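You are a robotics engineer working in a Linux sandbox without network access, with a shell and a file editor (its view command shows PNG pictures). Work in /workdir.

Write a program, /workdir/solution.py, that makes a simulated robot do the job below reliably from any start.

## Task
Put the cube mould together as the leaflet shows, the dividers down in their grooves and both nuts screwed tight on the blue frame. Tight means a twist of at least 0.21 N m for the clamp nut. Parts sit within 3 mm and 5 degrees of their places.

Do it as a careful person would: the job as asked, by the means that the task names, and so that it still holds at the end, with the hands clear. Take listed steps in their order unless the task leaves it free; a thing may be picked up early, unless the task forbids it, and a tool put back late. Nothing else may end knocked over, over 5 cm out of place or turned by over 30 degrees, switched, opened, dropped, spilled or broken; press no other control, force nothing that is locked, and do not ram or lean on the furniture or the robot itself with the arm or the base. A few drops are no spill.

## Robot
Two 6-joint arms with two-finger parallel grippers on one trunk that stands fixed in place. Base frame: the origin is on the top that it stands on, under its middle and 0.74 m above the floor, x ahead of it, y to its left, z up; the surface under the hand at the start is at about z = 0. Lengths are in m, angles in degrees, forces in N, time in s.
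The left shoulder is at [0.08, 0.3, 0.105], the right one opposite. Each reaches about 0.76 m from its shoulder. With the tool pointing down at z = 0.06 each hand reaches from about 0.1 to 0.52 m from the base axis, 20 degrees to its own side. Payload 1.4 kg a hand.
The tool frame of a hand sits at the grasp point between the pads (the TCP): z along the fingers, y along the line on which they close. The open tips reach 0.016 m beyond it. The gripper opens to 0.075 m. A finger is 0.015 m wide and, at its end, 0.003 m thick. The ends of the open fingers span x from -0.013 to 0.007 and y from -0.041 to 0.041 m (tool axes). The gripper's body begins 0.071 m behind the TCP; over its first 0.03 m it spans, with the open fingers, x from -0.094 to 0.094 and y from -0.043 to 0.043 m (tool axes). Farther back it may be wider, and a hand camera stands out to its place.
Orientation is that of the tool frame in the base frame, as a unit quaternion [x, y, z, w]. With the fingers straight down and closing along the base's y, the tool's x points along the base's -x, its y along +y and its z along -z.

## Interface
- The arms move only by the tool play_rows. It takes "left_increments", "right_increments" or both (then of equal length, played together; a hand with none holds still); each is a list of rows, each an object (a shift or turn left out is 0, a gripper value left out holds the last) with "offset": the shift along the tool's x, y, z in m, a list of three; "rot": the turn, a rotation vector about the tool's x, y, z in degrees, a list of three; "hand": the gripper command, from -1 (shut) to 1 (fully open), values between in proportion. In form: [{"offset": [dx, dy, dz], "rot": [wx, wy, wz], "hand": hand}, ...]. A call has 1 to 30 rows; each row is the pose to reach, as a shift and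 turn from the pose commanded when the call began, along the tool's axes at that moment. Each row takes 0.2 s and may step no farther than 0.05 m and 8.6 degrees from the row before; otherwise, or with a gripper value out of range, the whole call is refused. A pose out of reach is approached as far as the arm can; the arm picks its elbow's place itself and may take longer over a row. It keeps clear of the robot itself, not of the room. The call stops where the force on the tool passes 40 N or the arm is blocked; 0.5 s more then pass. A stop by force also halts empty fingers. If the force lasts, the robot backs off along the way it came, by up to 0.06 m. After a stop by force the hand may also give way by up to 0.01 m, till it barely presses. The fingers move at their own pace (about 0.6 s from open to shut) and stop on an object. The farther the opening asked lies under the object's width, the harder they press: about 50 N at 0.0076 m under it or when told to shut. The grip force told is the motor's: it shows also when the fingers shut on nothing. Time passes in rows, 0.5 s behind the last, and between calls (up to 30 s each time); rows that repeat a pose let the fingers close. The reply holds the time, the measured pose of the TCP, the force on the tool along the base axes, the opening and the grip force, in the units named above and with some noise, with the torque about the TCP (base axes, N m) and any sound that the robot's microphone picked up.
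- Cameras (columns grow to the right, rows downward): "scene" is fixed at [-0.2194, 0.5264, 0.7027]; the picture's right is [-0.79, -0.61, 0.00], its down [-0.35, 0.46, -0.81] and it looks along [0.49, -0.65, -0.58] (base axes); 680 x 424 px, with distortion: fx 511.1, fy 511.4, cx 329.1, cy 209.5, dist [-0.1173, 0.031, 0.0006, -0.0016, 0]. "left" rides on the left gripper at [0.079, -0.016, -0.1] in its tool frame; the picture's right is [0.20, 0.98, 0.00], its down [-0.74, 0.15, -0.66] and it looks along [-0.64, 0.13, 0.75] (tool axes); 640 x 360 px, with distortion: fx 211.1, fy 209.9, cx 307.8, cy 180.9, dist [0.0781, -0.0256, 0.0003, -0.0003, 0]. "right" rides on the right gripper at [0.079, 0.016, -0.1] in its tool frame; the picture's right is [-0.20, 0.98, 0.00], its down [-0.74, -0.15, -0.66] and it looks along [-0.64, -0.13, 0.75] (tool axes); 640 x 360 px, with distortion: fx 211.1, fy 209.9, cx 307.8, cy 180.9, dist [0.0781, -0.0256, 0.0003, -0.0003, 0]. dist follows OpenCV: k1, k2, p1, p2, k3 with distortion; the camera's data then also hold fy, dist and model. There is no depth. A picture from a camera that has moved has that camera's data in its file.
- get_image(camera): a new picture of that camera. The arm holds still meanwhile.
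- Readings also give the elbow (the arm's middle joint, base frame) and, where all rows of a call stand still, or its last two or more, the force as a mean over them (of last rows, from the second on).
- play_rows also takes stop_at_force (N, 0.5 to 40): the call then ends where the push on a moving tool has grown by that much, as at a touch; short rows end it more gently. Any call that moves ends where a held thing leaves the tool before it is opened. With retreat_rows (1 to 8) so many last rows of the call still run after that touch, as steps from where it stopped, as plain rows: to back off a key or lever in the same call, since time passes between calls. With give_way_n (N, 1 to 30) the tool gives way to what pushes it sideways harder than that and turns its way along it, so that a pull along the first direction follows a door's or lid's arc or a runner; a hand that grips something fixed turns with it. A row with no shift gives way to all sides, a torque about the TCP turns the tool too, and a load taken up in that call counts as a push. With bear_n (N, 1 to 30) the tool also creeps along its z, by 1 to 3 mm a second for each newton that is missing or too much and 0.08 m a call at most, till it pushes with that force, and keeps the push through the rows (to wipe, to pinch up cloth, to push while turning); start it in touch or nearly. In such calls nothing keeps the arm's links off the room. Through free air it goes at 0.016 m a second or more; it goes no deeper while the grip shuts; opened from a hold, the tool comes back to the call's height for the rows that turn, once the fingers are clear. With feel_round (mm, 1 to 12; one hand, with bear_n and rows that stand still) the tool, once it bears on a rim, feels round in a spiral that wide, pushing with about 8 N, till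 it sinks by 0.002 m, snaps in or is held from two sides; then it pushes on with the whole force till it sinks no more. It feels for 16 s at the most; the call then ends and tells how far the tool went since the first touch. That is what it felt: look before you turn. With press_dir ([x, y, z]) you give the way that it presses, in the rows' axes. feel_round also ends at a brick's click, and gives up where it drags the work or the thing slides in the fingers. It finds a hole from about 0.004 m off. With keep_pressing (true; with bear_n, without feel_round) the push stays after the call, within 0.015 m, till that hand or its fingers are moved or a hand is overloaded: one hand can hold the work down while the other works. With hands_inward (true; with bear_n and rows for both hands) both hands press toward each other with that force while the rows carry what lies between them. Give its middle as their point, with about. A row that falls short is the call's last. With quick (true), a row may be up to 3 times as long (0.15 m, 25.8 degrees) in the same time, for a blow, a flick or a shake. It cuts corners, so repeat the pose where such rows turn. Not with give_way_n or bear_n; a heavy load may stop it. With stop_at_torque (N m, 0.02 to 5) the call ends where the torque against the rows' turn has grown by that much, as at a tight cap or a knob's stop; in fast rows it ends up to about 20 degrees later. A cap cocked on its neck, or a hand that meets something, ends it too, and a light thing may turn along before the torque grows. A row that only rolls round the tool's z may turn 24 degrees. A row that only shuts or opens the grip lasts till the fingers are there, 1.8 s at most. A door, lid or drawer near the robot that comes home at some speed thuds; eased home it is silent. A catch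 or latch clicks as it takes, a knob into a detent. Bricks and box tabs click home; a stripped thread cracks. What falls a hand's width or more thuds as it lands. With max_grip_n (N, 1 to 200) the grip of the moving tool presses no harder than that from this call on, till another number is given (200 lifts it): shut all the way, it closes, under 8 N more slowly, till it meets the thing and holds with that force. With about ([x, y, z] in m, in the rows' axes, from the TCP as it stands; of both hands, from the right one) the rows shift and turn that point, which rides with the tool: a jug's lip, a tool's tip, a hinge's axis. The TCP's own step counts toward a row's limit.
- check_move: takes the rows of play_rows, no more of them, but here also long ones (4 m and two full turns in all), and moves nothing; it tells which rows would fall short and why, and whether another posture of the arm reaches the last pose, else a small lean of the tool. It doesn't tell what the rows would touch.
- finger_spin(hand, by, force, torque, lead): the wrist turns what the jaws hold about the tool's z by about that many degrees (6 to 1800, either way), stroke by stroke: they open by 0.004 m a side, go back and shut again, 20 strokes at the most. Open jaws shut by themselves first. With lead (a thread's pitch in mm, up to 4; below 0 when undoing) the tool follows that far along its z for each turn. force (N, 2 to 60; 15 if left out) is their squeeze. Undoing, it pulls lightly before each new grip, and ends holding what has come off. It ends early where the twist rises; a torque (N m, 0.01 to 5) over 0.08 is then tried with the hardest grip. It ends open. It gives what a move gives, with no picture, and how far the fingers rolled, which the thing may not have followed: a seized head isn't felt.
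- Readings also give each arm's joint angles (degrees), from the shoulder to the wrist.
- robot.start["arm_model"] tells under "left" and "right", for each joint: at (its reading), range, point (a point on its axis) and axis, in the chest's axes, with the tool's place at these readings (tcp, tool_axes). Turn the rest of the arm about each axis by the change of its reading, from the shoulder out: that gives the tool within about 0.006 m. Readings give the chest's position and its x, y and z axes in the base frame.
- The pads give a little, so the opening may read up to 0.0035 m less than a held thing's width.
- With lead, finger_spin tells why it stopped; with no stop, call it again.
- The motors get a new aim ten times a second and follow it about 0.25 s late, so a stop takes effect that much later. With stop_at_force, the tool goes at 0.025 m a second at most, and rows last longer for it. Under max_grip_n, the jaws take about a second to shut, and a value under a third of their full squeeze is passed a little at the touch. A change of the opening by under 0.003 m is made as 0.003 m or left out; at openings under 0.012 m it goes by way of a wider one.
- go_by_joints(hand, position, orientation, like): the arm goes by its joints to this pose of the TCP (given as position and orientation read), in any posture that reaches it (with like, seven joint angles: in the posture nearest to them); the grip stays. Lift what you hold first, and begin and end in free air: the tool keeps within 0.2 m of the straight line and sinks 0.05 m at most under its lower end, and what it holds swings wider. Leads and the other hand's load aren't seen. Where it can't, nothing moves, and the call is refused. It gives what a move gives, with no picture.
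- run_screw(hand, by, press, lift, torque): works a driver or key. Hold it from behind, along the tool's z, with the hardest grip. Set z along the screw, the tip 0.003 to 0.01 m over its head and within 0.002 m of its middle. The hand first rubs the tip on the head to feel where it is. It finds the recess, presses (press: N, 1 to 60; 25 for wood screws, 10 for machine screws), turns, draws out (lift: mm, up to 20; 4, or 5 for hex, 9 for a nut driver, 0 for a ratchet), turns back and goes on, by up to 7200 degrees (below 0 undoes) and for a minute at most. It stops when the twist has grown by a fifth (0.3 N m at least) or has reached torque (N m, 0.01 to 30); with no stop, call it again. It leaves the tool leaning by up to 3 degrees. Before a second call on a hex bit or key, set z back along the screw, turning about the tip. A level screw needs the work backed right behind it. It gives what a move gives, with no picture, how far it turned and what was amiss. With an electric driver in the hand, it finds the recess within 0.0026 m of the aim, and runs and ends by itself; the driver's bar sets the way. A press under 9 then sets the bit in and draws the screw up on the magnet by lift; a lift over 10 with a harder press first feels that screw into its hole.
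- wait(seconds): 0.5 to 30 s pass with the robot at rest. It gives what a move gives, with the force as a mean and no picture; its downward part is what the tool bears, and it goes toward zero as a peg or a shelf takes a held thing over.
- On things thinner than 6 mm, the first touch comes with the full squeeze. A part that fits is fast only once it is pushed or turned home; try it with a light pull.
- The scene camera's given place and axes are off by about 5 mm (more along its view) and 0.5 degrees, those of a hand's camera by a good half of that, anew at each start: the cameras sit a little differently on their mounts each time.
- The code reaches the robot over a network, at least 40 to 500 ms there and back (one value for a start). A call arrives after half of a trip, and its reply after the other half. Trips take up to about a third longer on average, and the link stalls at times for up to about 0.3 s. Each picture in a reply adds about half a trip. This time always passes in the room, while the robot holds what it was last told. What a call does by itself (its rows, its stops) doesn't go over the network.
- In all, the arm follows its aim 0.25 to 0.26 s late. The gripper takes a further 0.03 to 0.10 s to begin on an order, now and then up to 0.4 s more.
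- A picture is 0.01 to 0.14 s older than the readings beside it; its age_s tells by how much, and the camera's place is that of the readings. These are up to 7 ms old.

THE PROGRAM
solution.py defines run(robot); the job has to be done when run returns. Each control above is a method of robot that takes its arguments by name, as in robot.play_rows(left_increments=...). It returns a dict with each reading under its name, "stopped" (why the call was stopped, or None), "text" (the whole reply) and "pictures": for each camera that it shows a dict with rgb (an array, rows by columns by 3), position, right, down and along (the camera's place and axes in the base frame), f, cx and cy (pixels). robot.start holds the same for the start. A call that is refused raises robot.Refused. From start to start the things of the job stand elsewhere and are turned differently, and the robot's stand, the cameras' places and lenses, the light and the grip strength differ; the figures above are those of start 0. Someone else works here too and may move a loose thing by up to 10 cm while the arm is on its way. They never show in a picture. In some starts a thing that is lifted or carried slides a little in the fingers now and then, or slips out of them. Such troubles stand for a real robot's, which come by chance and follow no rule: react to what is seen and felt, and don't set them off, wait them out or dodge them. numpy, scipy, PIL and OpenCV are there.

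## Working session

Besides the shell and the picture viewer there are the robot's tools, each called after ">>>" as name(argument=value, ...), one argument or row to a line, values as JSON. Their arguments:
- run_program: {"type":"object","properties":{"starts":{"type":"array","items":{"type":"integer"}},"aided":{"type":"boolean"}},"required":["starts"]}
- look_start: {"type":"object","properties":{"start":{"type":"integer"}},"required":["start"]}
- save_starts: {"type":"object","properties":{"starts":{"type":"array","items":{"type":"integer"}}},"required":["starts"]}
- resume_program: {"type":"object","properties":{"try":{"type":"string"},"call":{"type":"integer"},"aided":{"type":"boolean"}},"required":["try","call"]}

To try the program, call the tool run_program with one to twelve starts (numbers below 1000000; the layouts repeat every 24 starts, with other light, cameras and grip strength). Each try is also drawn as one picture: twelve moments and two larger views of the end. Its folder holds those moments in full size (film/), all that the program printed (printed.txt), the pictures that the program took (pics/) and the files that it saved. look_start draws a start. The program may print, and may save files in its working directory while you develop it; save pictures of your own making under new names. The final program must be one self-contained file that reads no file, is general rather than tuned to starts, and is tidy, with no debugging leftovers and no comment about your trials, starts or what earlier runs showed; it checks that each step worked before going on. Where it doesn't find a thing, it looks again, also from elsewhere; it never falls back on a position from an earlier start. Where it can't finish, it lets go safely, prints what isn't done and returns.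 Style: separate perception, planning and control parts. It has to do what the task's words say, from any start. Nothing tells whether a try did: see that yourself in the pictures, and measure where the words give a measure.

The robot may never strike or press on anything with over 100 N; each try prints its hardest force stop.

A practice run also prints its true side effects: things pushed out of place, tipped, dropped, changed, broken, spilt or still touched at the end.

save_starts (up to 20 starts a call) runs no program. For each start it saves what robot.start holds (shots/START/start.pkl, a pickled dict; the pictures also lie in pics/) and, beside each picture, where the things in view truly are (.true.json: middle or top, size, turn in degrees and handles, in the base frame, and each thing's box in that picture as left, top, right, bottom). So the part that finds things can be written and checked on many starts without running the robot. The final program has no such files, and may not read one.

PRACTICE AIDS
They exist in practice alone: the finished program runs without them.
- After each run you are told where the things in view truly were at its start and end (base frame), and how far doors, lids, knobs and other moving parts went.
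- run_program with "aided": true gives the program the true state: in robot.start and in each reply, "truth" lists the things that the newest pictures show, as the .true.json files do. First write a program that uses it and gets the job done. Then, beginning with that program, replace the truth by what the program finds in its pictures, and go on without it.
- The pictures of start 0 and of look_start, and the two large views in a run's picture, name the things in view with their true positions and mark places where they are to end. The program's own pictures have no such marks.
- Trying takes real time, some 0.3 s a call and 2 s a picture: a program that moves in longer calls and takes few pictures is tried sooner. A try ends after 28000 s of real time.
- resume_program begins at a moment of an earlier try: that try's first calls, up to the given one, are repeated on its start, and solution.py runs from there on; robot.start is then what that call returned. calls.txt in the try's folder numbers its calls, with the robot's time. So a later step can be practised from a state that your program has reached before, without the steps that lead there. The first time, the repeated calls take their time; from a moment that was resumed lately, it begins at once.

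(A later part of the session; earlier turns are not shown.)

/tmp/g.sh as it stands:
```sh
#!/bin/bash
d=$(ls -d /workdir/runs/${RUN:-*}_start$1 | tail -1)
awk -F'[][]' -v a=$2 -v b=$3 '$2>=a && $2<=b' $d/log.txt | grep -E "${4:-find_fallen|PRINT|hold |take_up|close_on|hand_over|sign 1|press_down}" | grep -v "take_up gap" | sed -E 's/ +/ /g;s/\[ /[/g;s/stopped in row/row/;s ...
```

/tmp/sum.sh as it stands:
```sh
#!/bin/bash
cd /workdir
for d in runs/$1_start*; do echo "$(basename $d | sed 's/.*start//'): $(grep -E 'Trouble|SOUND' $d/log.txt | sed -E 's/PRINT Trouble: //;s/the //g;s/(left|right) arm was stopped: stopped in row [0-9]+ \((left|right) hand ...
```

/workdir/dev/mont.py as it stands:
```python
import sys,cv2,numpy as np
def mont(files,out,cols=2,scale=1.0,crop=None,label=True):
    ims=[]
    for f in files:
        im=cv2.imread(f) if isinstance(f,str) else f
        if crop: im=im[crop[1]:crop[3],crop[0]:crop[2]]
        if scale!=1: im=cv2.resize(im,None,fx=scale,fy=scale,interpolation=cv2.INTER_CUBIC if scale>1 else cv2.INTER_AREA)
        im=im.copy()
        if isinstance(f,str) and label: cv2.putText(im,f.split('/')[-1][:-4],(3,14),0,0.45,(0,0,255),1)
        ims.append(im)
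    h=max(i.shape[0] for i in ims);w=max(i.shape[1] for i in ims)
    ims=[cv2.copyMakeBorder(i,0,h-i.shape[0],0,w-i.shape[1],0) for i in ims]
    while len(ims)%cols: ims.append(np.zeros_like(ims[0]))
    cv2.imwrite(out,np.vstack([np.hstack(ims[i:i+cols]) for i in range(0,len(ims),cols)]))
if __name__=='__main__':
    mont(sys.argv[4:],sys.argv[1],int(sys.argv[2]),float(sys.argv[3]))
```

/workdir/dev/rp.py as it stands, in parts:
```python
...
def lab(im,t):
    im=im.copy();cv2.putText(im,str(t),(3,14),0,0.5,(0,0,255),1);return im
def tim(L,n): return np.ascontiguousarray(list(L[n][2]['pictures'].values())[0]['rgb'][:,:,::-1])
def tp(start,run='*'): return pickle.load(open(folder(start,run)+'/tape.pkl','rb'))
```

>>> run_program(
  starts=[204,205,206,207,208,209,210,211,212,213,214,215],
)

```text
start 204: the program ran to its end; ended at 1317 s after 588 calls; force stops 0; side effects: none; picture: runs/035_start204/film.png
truly, at the start (base frame, m): mould base middle [0.292, -0.292, 0.047], turned 145.0 degrees; grooved wall middle [0.437, 0.154, 0.025], turned 25.0 degrees; grooved wall middle [0.127, -0.005, 0.025], turned -90.0 degrees; mould divider middle [0.193, -0.473, 0.035], turned -80.0 degrees; mould divider middle [0.201, -0.516, 0.035], turned -80.0 degrees; mould divider middle [0.208, -0.559, 0.035], turned -80.0 degrees; mould divider middle [0.216, -0.603, 0.035], turned -80.0 degrees; filling frame middle [0.348, -0.646, 0.006], turned -104.0 degrees; clamp nut middle [0.335, -0.069, 0.008], turned -19.0 degrees; clamp nut middle [0.101, -0.174, 0.008], turned 20.0 degrees; leaflet middle [0.598, -0.192, 0.133], turned -93.0 degrees; divider holder middle [0.205, -0.538, 0.011], turned -80.0 degrees
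truly, at the end (base frame, m): mould base middle [0.292, -0.292, 0.047], turned 145.0 degrees; grooved wall middle [0.311, -0.266, 0.037], turned -35.0 degrees; grooved wall middle [0.273, -0.32, 0.037], turned 145.0 degrees; mould divider middle [0.315, -0.309, 0.037], turned -35.0 degrees; mould divider middle [0.269, -0.277, 0.037], turned -35.0 degrees; mould divider middle [0.361, -0.341, 0.037], turned -35.0 degrees; filling frame middle [0.291, -0.292, 0.068], turned -35.0 degrees; clamp nut middle [0.194, -0.223, 0.082], turned -42.0 degrees; clamp nut middle [0.39, -0.362, 0.082], turned 47.0 degrees; divider holder middle [0.205, -0.537, 0.011], turned -80.0 degrees
[588] The mould is assembled.

start 205: the program ran to its end; ended at 1329 s after 608 calls; force stops 0; side effects: none; picture: runs/035_start205/film.png
truly, at the start (base frame, m): mould base middle [0.336, -0.172, 0.047], turned -49.0 degrees; grooved wall middle [0.173, 0.064, 0.025], turned 144.0 degrees; grooved wall middle [0.182, -0.181, 0.025], turned 141.0 degrees; mould divider middle [0.397, -0.432, 0.035], turned -51.0 degrees; mould divider middle [0.425, -0.466, 0.035], turned -51.0 degrees; mould divider middle [0.452, -0.501, 0.035], turned -51.0 degrees; mould divider middle [0.48, -0.535, 0.035], turned -51.0 degrees; filling frame middle [0.642, -0.377, 0.006], turned 14.0 degrees; clamp nut middle [0.388, -0.037, 0.008], turned -75.0 degrees; clamp nut middle [0.517, -0.172, 0.008], turned -2.0 degrees; leaflet middle [0.533, 0.038, 0.133], turned -45.0 degrees; divider holder middle [0.438, -0.483, 0.011], turned -51.0 degrees
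truly, at the end (base frame, m): mould base middle [0.336, -0.172, 0.047], turned -49.0 degrees; grooved wall middle [0.311, -0.194, 0.037], turned 131.0 degrees; grooved wall middle [0.361, -0.151, 0.037], turned -49.0 degrees; mould divider middle [0.281, -0.109, 0.037], turned -50.0 degrees; mould divider middle [0.317, -0.151, 0.037], turned -50.0 degrees; mould divider middle [0.355, -0.193, 0.037], turned -50.0 degrees; filling frame middle [0.336, -0.173, 0.068], turned -49.0 degrees; clamp nut middle [0.257, -0.082, 0.082], turned -116.0 degrees; clamp nut middle [0.415, -0.263, 0.082], turned -57.0 degrees; divider holder middle [0.438, -0.483, 0.011], turned -51.0 degrees
[608] The mould is assembled.

start 206: the program ran to its end; ended at 1390 s after 619 calls; force stops 0; side effects: none; picture: runs/035_start206/film.png
truly, at the start (base frame, m): mould base middle [0.339, -0.03, 0.047], turned -90.0 degrees; grooved wall middle [0.423, 0.313, 0.025], turned -127.0 degrees; grooved wall middle [0.138, -0.036, 0.025], turned 88.0 degrees; mould divider middle [0.241, -0.238, 0.035], turned -87.0 degrees; mould divider middle [0.244, -0.282, 0.035], turned -87.0 degrees; mould divider middle [0.246, -0.326, 0.035], turned -87.0 degrees; mould divider middle [0.248, -0.37, 0.035], turned -87.0 degrees; filling frame middle [0.498, -0.428, 0.006], turned -31.0 degrees; clamp nut middle [0.326, 0.176, 0.008], turned 15.0 degrees; clamp nut middle [0.377, -0.229, 0.008], turned 151.0 degrees; divider holder middle [0.245, -0.304, 0.011], turned -87.0 degrees; leaflet middle [0.588, -0.057, 0.133], turned -90.0 degrees
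truly, at the end (base frame, m): mould base middle [0.339, -0.029, 0.047], turned -90.0 degrees; grooved wall middle [0.306, -0.029, 0.037], turned 90.0 degrees; grooved wall middle [0.372, -0.03, 0.037], turned -90.0 degrees; mould divider middle [0.34, -0.002, 0.037], turned -91.0 degrees; mould divider middle [0.339, -0.113, 0.037], turned -91.0 degrees; mould divider middle [0.34, 0.055, 0.037], turned -91.0 degrees; filling frame middle [0.34, -0.03, 0.068], turned 90.0 degrees; clamp nut middle [0.34, 0.091, 0.082], turned -177.0 degrees; clamp nut middle [0.339, -0.149, 0.082], turned -126.0 degrees; divider holder middle [0.245, -0.303, 0.011], turned -87.0 degrees
[619] The mould is assembled.

start 207: the program ran to its end; ended at 1261 s after 586 calls; force stops 0; side effects: none; picture: runs/035_start207/film.png
truly, at the start (base frame, m): mould base middle [0.348, -0.046, 0.047], turned 71.0 degrees; grooved wall middle [0.378, 0.343, 0.025], turned -173.0 degrees; grooved wall middle [0.05, 0.098, 0.025], turned -172.0 degrees; mould divider middle [0.246, -0.265, 0.035], turned -89.0 degrees; mould divider middle [0.247, -0.309, 0.035], turned -89.0 degrees; mould divider middle [0.248, -0.353, 0.035], turned -89.0 degrees; mould divider middle [0.249, -0.397, 0.035], turned -89.0 degrees; filling frame middle [0.386, -0.367, 0.006], turned 93.0 degrees; clamp nut middle [0.462, 0.202, 0.008], turned 171.0 degrees; clamp nut middle [0.192, -0.173, 0.008], turned -149.0 degrees; divider holder middle [0.247, -0.331, 0.011], turned -89.0 degrees; leaflet middle [0.592, -0.046, 0.133], turned -90.0 degrees
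truly, at the end (base frame, m): mould base middle [0.348, -0.046, 0.047], turned 71.0 degrees; grooved wall middle [0.317, -0.036, 0.037], turned 71.0 degrees; grooved wall middle [0.38, -0.057, 0.037], turned -109.0 degrees; mould divider middle [0.339, -0.072, 0.037], turned -109.0 degrees; mould divider middle [0.377, 0.033, 0.037], turned 71.0 degrees; mould divider middle [0.358, -0.019, 0.037], turned -109.0 degrees; filling frame middle [0.349, -0.046, 0.068], turned -109.0 degrees; clamp nut middle [0.388, 0.067, 0.082], turned -100.0 degrees; clamp nut middle [0.309, -0.159, 0.082], turned 170.0 degrees; divider holder middle [0.247, -0.331, 0.011], turned -89.0 degrees
[586] The mould is assembled.

start 208: the program ran to its end; ended at 1487 s after 675 calls; force stops 0; side effects: none; picture: runs/035_start208/film.png
truly, at the start (base frame, m): mould base middle [0.29, -0.07, 0.047], turned 81.0 degrees; grooved wall middle [0.132, -0.029, 0.025], turned 119.0 degrees; grooved wall middle [0.218, 0.337, 0.025], turned 121.0 degrees; mould divider middle [0.319, -0.297, 0.035], turned -119.0 degrees; mould divider middle [0.297, -0.336, 0.035], turned -119.0 degrees; mould divider middle [0.276, -0.374, 0.035], turned -119.0 degrees; mould divider middle [0.254, -0.413, 0.035], turned -119.0 degrees; filling frame middle [0.441, -0.281, 0.006], turned -87.0 degrees; clamp nut middle [0.371, 0.185, 0.008], turned -24.0 degrees; clamp nut middle [0.292, 0.139, 0.008], turned -118.0 degrees; divider holder middle [0.286, -0.355, 0.011], turned -119.0 degrees; leaflet middle [0.604, -0.05, 0.133], turned -90.0 degrees
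truly, at the end (base frame, m): mould base middle [0.289, -0.07, 0.047], turned 81.0 degrees; grooved wall middle [0.257, -0.064, 0.037], turned 81.0 degrees; grooved wall middle [0.322, -0.076, 0.037], turned -99.0 degrees; mould divider middle [0.285, -0.097, 0.037], turned -100.0 degrees; mould divider middle [0.303, 0.013, 0.037], turned -100.0 degrees; mould divider middle [0.276, -0.153, 0.037], turned -100.0 degrees; mould divider middle [0.294, -0.042, 0.037], turned -100.0 degrees; filling frame middle [0.289, -0.07, 0.068], turned 81.0 degrees; clamp nut middle [0.309, 0.048, 0.082], turned 141.0 degrees; clamp nut middle [0.27, -0.188, 0.082], turned -148.0 degrees; divider holder middle [0.286, -0.355, 0.011], turned -119.0 degrees
[675] The mould is assembled.

start 209: the program ran to its end; ended at 1317 s after 568 calls; force stops 0; side effects: none; picture: runs/035_start209/film.png
truly, at the start (base frame, m): mould base middle [0.241, -0.12, 0.047], turned 161.0 degrees; grooved wall middle [0.388, 0.213, 0.025], turned 70.0 degrees; grooved wall middle [0.215, 0.289, 0.025], turned 103.0 degrees; mould divider middle [0.237, -0.269, 0.035], turned -99.0 degrees; mould divider middle [0.23, -0.313, 0.035], turned -99.0 degrees; mould divider middle [0.223, -0.356, 0.035], turned -99.0 degrees; filling frame middle [0.461, -0.39, 0.006], turned 174.0 degrees; clamp nut middle [0.353, 0.047, 0.008], turned -42.0 degrees; clamp nut middle [0.23, 0.074, 0.008], turned 164.0 degrees; divider holder middle [0.226, -0.335, 0.011], turned -99.0 degrees; leaflet middle [0.557, -0.074, 0.133], turned -91.0 degrees
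truly, at the end (base frame, m): mould base middle [0.241, -0.12, 0.047], turned 161.0 degrees; grooved wall middle [0.252, -0.088, 0.037], turned -19.0 degrees; grooved wall middle [0.23, -0.151, 0.037], turned 161.0 degrees; mould divider middle [0.321, -0.147, 0.037], turned -19.0 degrees; mould divider middle [0.214, -0.111, 0.037], turned -19.0 degrees; mould divider middle [0.267, -0.129, 0.037], turned -19.0 degrees; filling frame middle [0.241, -0.12, 0.068], turned 161.0 degrees; clamp nut middle [0.128, -0.081, 0.082], turned -65.0 degrees; clamp nut middle [0.355, -0.159, 0.082], turned 147.0 degrees; divider holder middle [0.226, -0.335, 0.011], turned -99.0 degrees
[568] The mould is assembled.

start 210: the program ran to its end; ended at 1368 s after 577 calls; force stops 0; side effects: none; picture: runs/035_start210/film.png
truly, at the start (base frame, m): mould base middle [0.28, -0.089, 0.047], turned -105.0 degrees; grooved wall middle [0.147, 0.126, 0.025], turned -172.0 degrees; grooved wall middle [0.455, 0.188, 0.025], turned -2.0 degrees; mould divider middle [0.194, -0.363, 0.035], turned -107.0 degrees; mould divider middle [0.181, -0.405, 0.035], turned -107.0 degrees; mould divider middle [0.169, -0.447, 0.035], turned -107.0 degrees; mould divider middle [0.156, -0.49, 0.035], turned -107.0 degrees; filling frame middle [0.404, -0.47, 0.006], turned -21.0 degrees; clamp nut middle [0.408, -0.228, 0.008], turned 21.0 degrees; clamp nut middle [0.415, 0.108, 0.008], turned 127.0 degrees; divider holder middle [0.175, -0.426, 0.011], turned -107.0 degrees
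truly, at the end (base frame, m): mould base middle [0.28, -0.089, 0.047], turned -105.0 degrees; grooved wall middle [0.248, -0.08, 0.037], turned 75.0 degrees; grooved wall middle [0.312, -0.098, 0.037], turned -105.0 degrees; mould divider middle [0.302, -0.008, 0.037], turned 74.0 degrees; mould divider middle [0.258, -0.17, 0.037], turned -106.0 degrees; mould divider middle [0.287, -0.061, 0.037], turned -106.0 degrees; mould divider middle [0.272, -0.116, 0.037], turned -106.0 degrees; filling frame middle [0.28, -0.089, 0.068], turned 75.0 degrees; clamp nut middle [0.248, -0.205, 0.082], turned 3.0 degrees; clamp nut middle [0.312, 0.027, 0.082], turned -138.0 degrees; divider holder middle [0.175, -0.426, 0.011], turned -107.0 degrees
[577] The mould is assembled.

start 211: the program ran to its end; ended at 1544 s after 670 calls; force stops 0; side effects: none; picture: runs/035_start211/film.png
truly, at the start (base frame, m): mould base middle [0.281, -0.268, 0.047], turned -160.0 degrees; grooved wall middle [0.383, 0.139, 0.025], turned -98.0 degrees; grooved wall middle [0.189, 0.023, 0.025], turned -97.0 degrees; mould divider middle [0.231, -0.449, 0.035], turned -117.0 degrees; mould divider middle [0.211, -0.488, 0.035], turned -117.0 degrees; mould divider middle [0.19, -0.527, 0.035], turned -117.0 degrees; mould divider middle [0.17, -0.566, 0.035], turned -117.0 degrees; filling frame middle [0.394, -0.562, 0.006], turned -109.0 degrees; clamp nut middle [0.351, -0.056, 0.008], turned -129.0 degrees; clamp nut middle [0.467, -0.294, 0.008], turned -154.0 degrees; divider holder middle [0.201, -0.508, 0.011], turned -117.0 degrees
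truly, at the end (base frame, m): mould base middle [0.281, -0.268, 0.047], turned -160.0 degrees; grooved wall middle [0.27, -0.237, 0.037], turned 20.0 degrees; grooved wall middle [0.292, -0.299, 0.037], turned -160.0 degrees; mould divider middle [0.201, -0.296, 0.037], turned -160.0 degrees; mould divider middle [0.36, -0.24, 0.037], turned -160.0 degrees; mould divider middle [0.254, -0.278, 0.037], turned -160.0 degrees; mould divider middle [0.307, -0.258, 0.037], turned -160.0 degrees; filling frame middle [0.281, -0.268, 0.068], turned 20.0 degrees; clamp nut middle [0.394, -0.228, 0.082], turned 89.0 degrees; clamp nut middle [0.168, -0.309, 0.082], turned 34.0 degrees; divider holder middle [0.201, -0.508, 0.011], turned -118.0 degrees
[670] The mould is assembled.

start 212: the program ran to its end; ended at 1295 s after 596 calls; force stops 0; side effects: none; picture: runs/035_start212/film.png
truly, at the start (base frame, m): mould base middle [0.183, -0.035, 0.047], turned -90.0 degrees; grooved wall middle [0.38, 0.22, 0.025], turned -84.0 degrees; grooved wall middle [0.23, 0.23, 0.025], turned 18.0 degrees; mould divider middle [0.242, -0.25, 0.035], turned -96.0 degrees; mould divider middle [0.237, -0.293, 0.035], turned -96.0 degrees; mould divider middle [0.233, -0.337, 0.035], turned -96.0 degrees; mould divider middle [0.228, -0.381, 0.035], turned -96.0 degrees; filling frame middle [0.354, -0.223, 0.006], turned -87.0 degrees; clamp nut middle [0.339, 0.038, 0.008], turned 18.0 degrees; clamp nut middle [0.465, 0.318, 0.008], turned -126.0 degrees; divider holder middle [0.235, -0.315, 0.011], turned -96.0 degrees; leaflet middle [0.548, 0.016, 0.133], turned -92.0 degrees
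truly, at the end (base frame, m): mould base middle [0.183, -0.035, 0.047], turned -90.0 degrees; grooved wall middle [0.15, -0.035, 0.037], turned 90.0 degrees; grooved wall middle [0.216, -0.035, 0.037], turned -90.0 degrees; mould divider middle [0.183, -0.063, 0.037], turned -90.0 degrees; mould divider middle [0.184, -0.119, 0.037], turned -90.0 degrees; mould divider middle [0.184, 0.049, 0.037], turned 90.0 degrees; mould divider middle [0.184, -0.007, 0.037], turned 90.0 degrees; filling frame middle [0.183, -0.035, 0.068], turned 90.0 degrees; clamp nut middle [0.184, -0.155, 0.082], turned -9.0 degrees; clamp nut middle [0.183, 0.085, 0.082], turned -63.0 degrees; divider holder middle [0.235, -0.315, 0.011], turned -96.0 degrees
[596] The mould is assembled.

start 213: the program ran to its end; ended at 1555 s after 627 calls; force stops 0; side effects: none; picture: runs/035_start213/film.png
truly, at the start (base frame, m): mould base middle [0.288, -0.202, 0.047], turned -10.0 degrees; grooved wall middle [0.27, 0.242, 0.025], turned 80.0 degrees; grooved wall middle [0.117, 0.008, 0.025], turned -105.0 degrees; mould divider middle [0.235, -0.35, 0.035], turned -85.0 degrees; mould divider middle [0.238, -0.393, 0.035], turned -85.0 degrees; mould divider middle [0.242, -0.437, 0.035], turned -85.0 degrees; mould divider middle [0.245, -0.481, 0.035], turned -85.0 degrees; filling frame middle [0.447, -0.478, 0.006], turned 177.0 degrees; clamp nut middle [0.13, 0.238, 0.008], turned -20.0 degrees; clamp nut middle [0.4, 0.241, 0.008], turned 22.0 degrees; divider holder middle [0.24, -0.415, 0.011], turned -85.0 degrees
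truly, at the end (base frame, m): mould base middle [0.288, -0.202, 0.047], turned -10.0 degrees; grooved wall middle [0.294, -0.17, 0.037], turned -10.0 degrees; grooved wall middle [0.283, -0.235, 0.037], turned 170.0 degrees; mould divider middle [0.261, -0.197, 0.037], turned -10.0 degrees; mould divider middle [0.316, -0.208, 0.037], turned -10.0 degrees; mould divider middle [0.371, -0.217, 0.037], turned -10.0 degrees; filling frame middle [0.289, -0.202, 0.068], turned 170.0 degrees; clamp nut middle [0.406, -0.223, 0.082], turned -11.0 degrees; clamp nut middle [0.17, -0.181, 0.082], turned -100.0 degrees; divider holder middle [0.24, -0.415, 0.011], turned -85.0 degrees
[627] The mould is assembled.

start 214: the program ran to its end; ended at 1846 s after 762 calls; force stops 0; side effects: none; picture: runs/035_start214/film.png
truly, at the start (base frame, m): mould base middle [0.383, -0.26, 0.047], turned 91.0 degrees; grooved wall middle [0.355, 0.107, 0.025], turned 103.0 degrees; grooved wall middle [0.119, 0.084, 0.025], turned 78.0 degrees; mould divider middle [0.229, -0.388, 0.035], turned -92.0 degrees; mould divider middle [0.228, -0.432, 0.035], turned -92.0 degrees; mould divider middle [0.226, -0.476, 0.035], turned -92.0 degrees; mould divider middle [0.225, -0.52, 0.035], turned -92.0 degrees; filling frame middle [0.533, -0.52, 0.006], turned -157.0 degrees; clamp nut middle [0.274, -0.026, 0.008], turned 74.0 degrees; clamp nut middle [0.172, -0.151, 0.008], turned -121.0 degrees; divider holder middle [0.227, -0.454, 0.011], turned -92.0 degrees; leaflet middle [0.585, -0.107, 0.133], turned -85.0 degrees
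truly, at the end (base frame, m): mould base middle [0.383, -0.26, 0.047], turned 91.0 degrees; grooved wall middle [0.35, -0.261, 0.037], turned 91.0 degrees; grooved wall middle [0.416, -0.259, 0.037], turned -89.0 degrees; mould divider middle [0.384, -0.288, 0.037], turned -88.0 degrees; mould divider middle [0.383, -0.232, 0.037], turned -89.0 degrees; mould divider middle [0.381, -0.175, 0.037], turned -88.0 degrees; mould divider middle [0.385, -0.343, 0.037], turned -88.0 degrees; filling frame middle [0.383, -0.259, 0.068], turned 91.0 degrees; clamp nut middle [0.38, -0.14, 0.082], turned 145.0 degrees; clamp nut middle [0.385, -0.38, 0.082], turned -67.0 degrees; divider holder middle [0.227, -0.454, 0.011], turned -92.0 degrees
[762] The mould is assembled.

start 215: the program ran to its end; ended at 1851 s after 797 calls; force stops 0; side effects: none; picture: runs/035_start215/film.png
truly, at the start (base frame, m): mould base middle [0.297, -0.093, 0.047], turned -94.0 degrees; grooved wall middle [0.413, 0.283, 0.025], turned -135.0 degrees; grooved wall middle [0.162, -0.097, 0.025], turned 87.0 degrees; mould divider middle [0.2, -0.328, 0.035], turned -67.0 degrees; mould divider middle [0.217, -0.368, 0.035], turned -67.0 degrees; mould divider middle [0.234, -0.409, 0.035], turned -67.0 degrees; mould divider middle [0.252, -0.449, 0.035], turned -67.0 degrees; filling frame middle [0.437, -0.36, 0.006], turned -95.0 degrees; clamp nut middle [0.42, 0.034, 0.008], turned 173.0 degrees; clamp nut middle [0.417, -0.018, 0.008], turned 163.0 degrees; divider holder middle [0.226, -0.388, 0.011], turned -67.0 degrees; leaflet middle [0.606, -0.096, 0.133], turned -90.0 degrees
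truly, at the end (base frame, m): mould base middle [0.297, -0.093, 0.047], turned -94.0 degrees; grooved wall middle [0.33, -0.095, 0.037], turned -95.0 degrees; grooved wall middle [0.264, -0.09, 0.037], turned 85.0 degrees; mould divider middle [0.304, -0.009, 0.037], turned 85.0 degrees; mould divider middle [0.299, -0.064, 0.037], turned -95.0 degrees; filling frame middle [0.297, -0.093, 0.068], turned 86.0 degrees; clamp nut middle [0.306, 0.027, 0.082], turned 110.0 degrees; clamp nut middle [0.287, -0.212, 0.082], turned 85.0 degrees; divider holder middle [0.226, -0.388, 0.011], turned -67.0 degrees
[797] The mould is assembled.
```

```bash
/tmp/sum.sh 035
```

```text
204:  tw .45 .48 .46 .4 
205:  tw .52 .58 .57 .51 
206:  tw .32 .56 .52 .56 
207:  tw .44 .51 .51 .49 
208: [117] SLIP;[199] SLIP;[215] holder moved; tw .44 .47 .49 .46 
209:  tw .37 .51 .53 .45 
210:  tw .55 .52 .45 .48 
211:  tw .44 .5 .44 .51 
212: [257] nut moved; tw .44 .44 .47 .47 
213: [308] nut moved; tw .48 .53 .49 .51 
214: [298] SLIP;[381] SLIP;[440] SLIP; tw .39 .48 .49 .4 
215: [207] SLIP;[231] divider was not gripped;[388] SLIP;[444] SLIP; tw .44 .48 .51 .43 
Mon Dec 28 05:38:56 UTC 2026
```

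View /workdir/runs/035_start215/film.png

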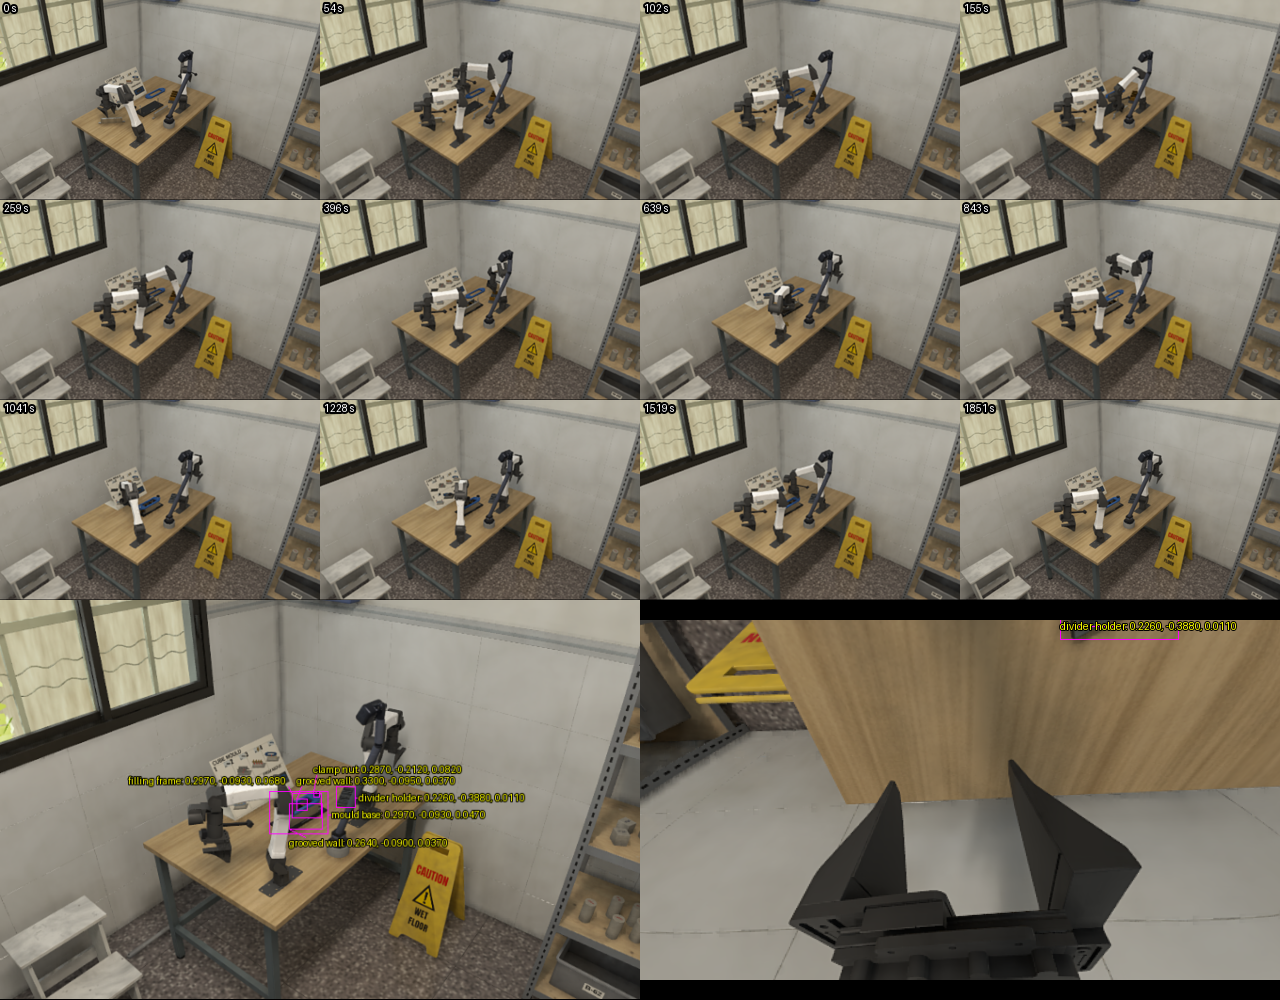

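```bash
cd /workdir && RUN=035 /tmp/g.sh 215 195 300 "find_fallen|PRINT|hold |close_on|put_in"
```

```text
[198] put_in divider [-0.3 -0.2 -0.1 0. -0. -0.4]
[198] hold divider right cost 0.2 -> base (0.084,0.000,0.012,0) up [0. 0. 1.]
[204] close_on True gap 0.0056 miss [0. -0.6 -0.3 0.2 -0.1 -0.3]
[207]  the right arm was stopped: row 5 (right hand): the held thing left the tool; 
[216] ff 3 divider [361. -385. 6.] up [-1. -0. 0.] []
[220] ff 5 divider [361. -385. 13.] up [1. 0. -0.01] []
[220] hold divider right cost 9.9 -> table (0.292,-0.510,0.000,-18) up [0. 0. 1.]
[230] close_on False gap 0.0742 miss [4.8 -7.6 -1.1 1.7 1.2 1.1]
[231]  the divider was not gripped
[240] ff 3 divider [347. -382. 3.] up [1. 0.01 -0.01] []
[244] ff 5 divider [347. -382. 3.] up [-1. 0.01 0. ] []
[244] hold divider right cost 4.5 -> base (-0.084,0.000,0.012,0) up [0. 0. 1.]
[250] close_on True gap 0.0056 miss [0.4 0. -1. -0.1 0. 0. ]
[277] put_in divider [-0.3 0.1 -0. -0. -0. -0.5]
[277] hold divider right cost 2.0 -> table (0.143,0.095,0.003,53) up [-1. 0. 0.]
[286] close_on True gap 0.049 miss [-0.4 -1.9 -1.1 0.3 -0.2 0.3]
```

```bash
cd /workdir && export OMP_NUM_THREADS=1; cat > /tmp/v.py <<'E'
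import sys,re;sys.path.insert(0,'/workdir/dev')
from rp import *
ims=[]
for d in sorted(glob.glob(f'/workdir/runs/{sys.argv[1]}_start*')):
    st=int(d.split('start')[1]);L=tp(st,sys.argv[1]);log=open(d+'/log.txt').read()
    a=int(re.findall(r'\[(\d+)\]   put_in divider',log)[-1]);b=int(re.findall(r'\[(\d+)\]   put_in frame',log)[-1])
    best=max(((min(sum(int(x)>=8 for x in re.findall(r'divider:(\d+)/',l)),5),sum(int(x) for x in re.findall(r'divider:(\d+)/',l))),int(n)) for n,l in re.findall(r'\[(\d+)\]   check_base (base.*)',log) if a<=int(n)<=b)
    ims.append(lab(cv2.resize(tim(L,best[1])[:300,60:580],None,fx=.8,fy=.8,interpolation=cv2.INTER_AREA),st))
mont(ims,'/workdir/pics/m.png',3)
E
python3 /tmp/v.py 035
```

```text
(no output)
```

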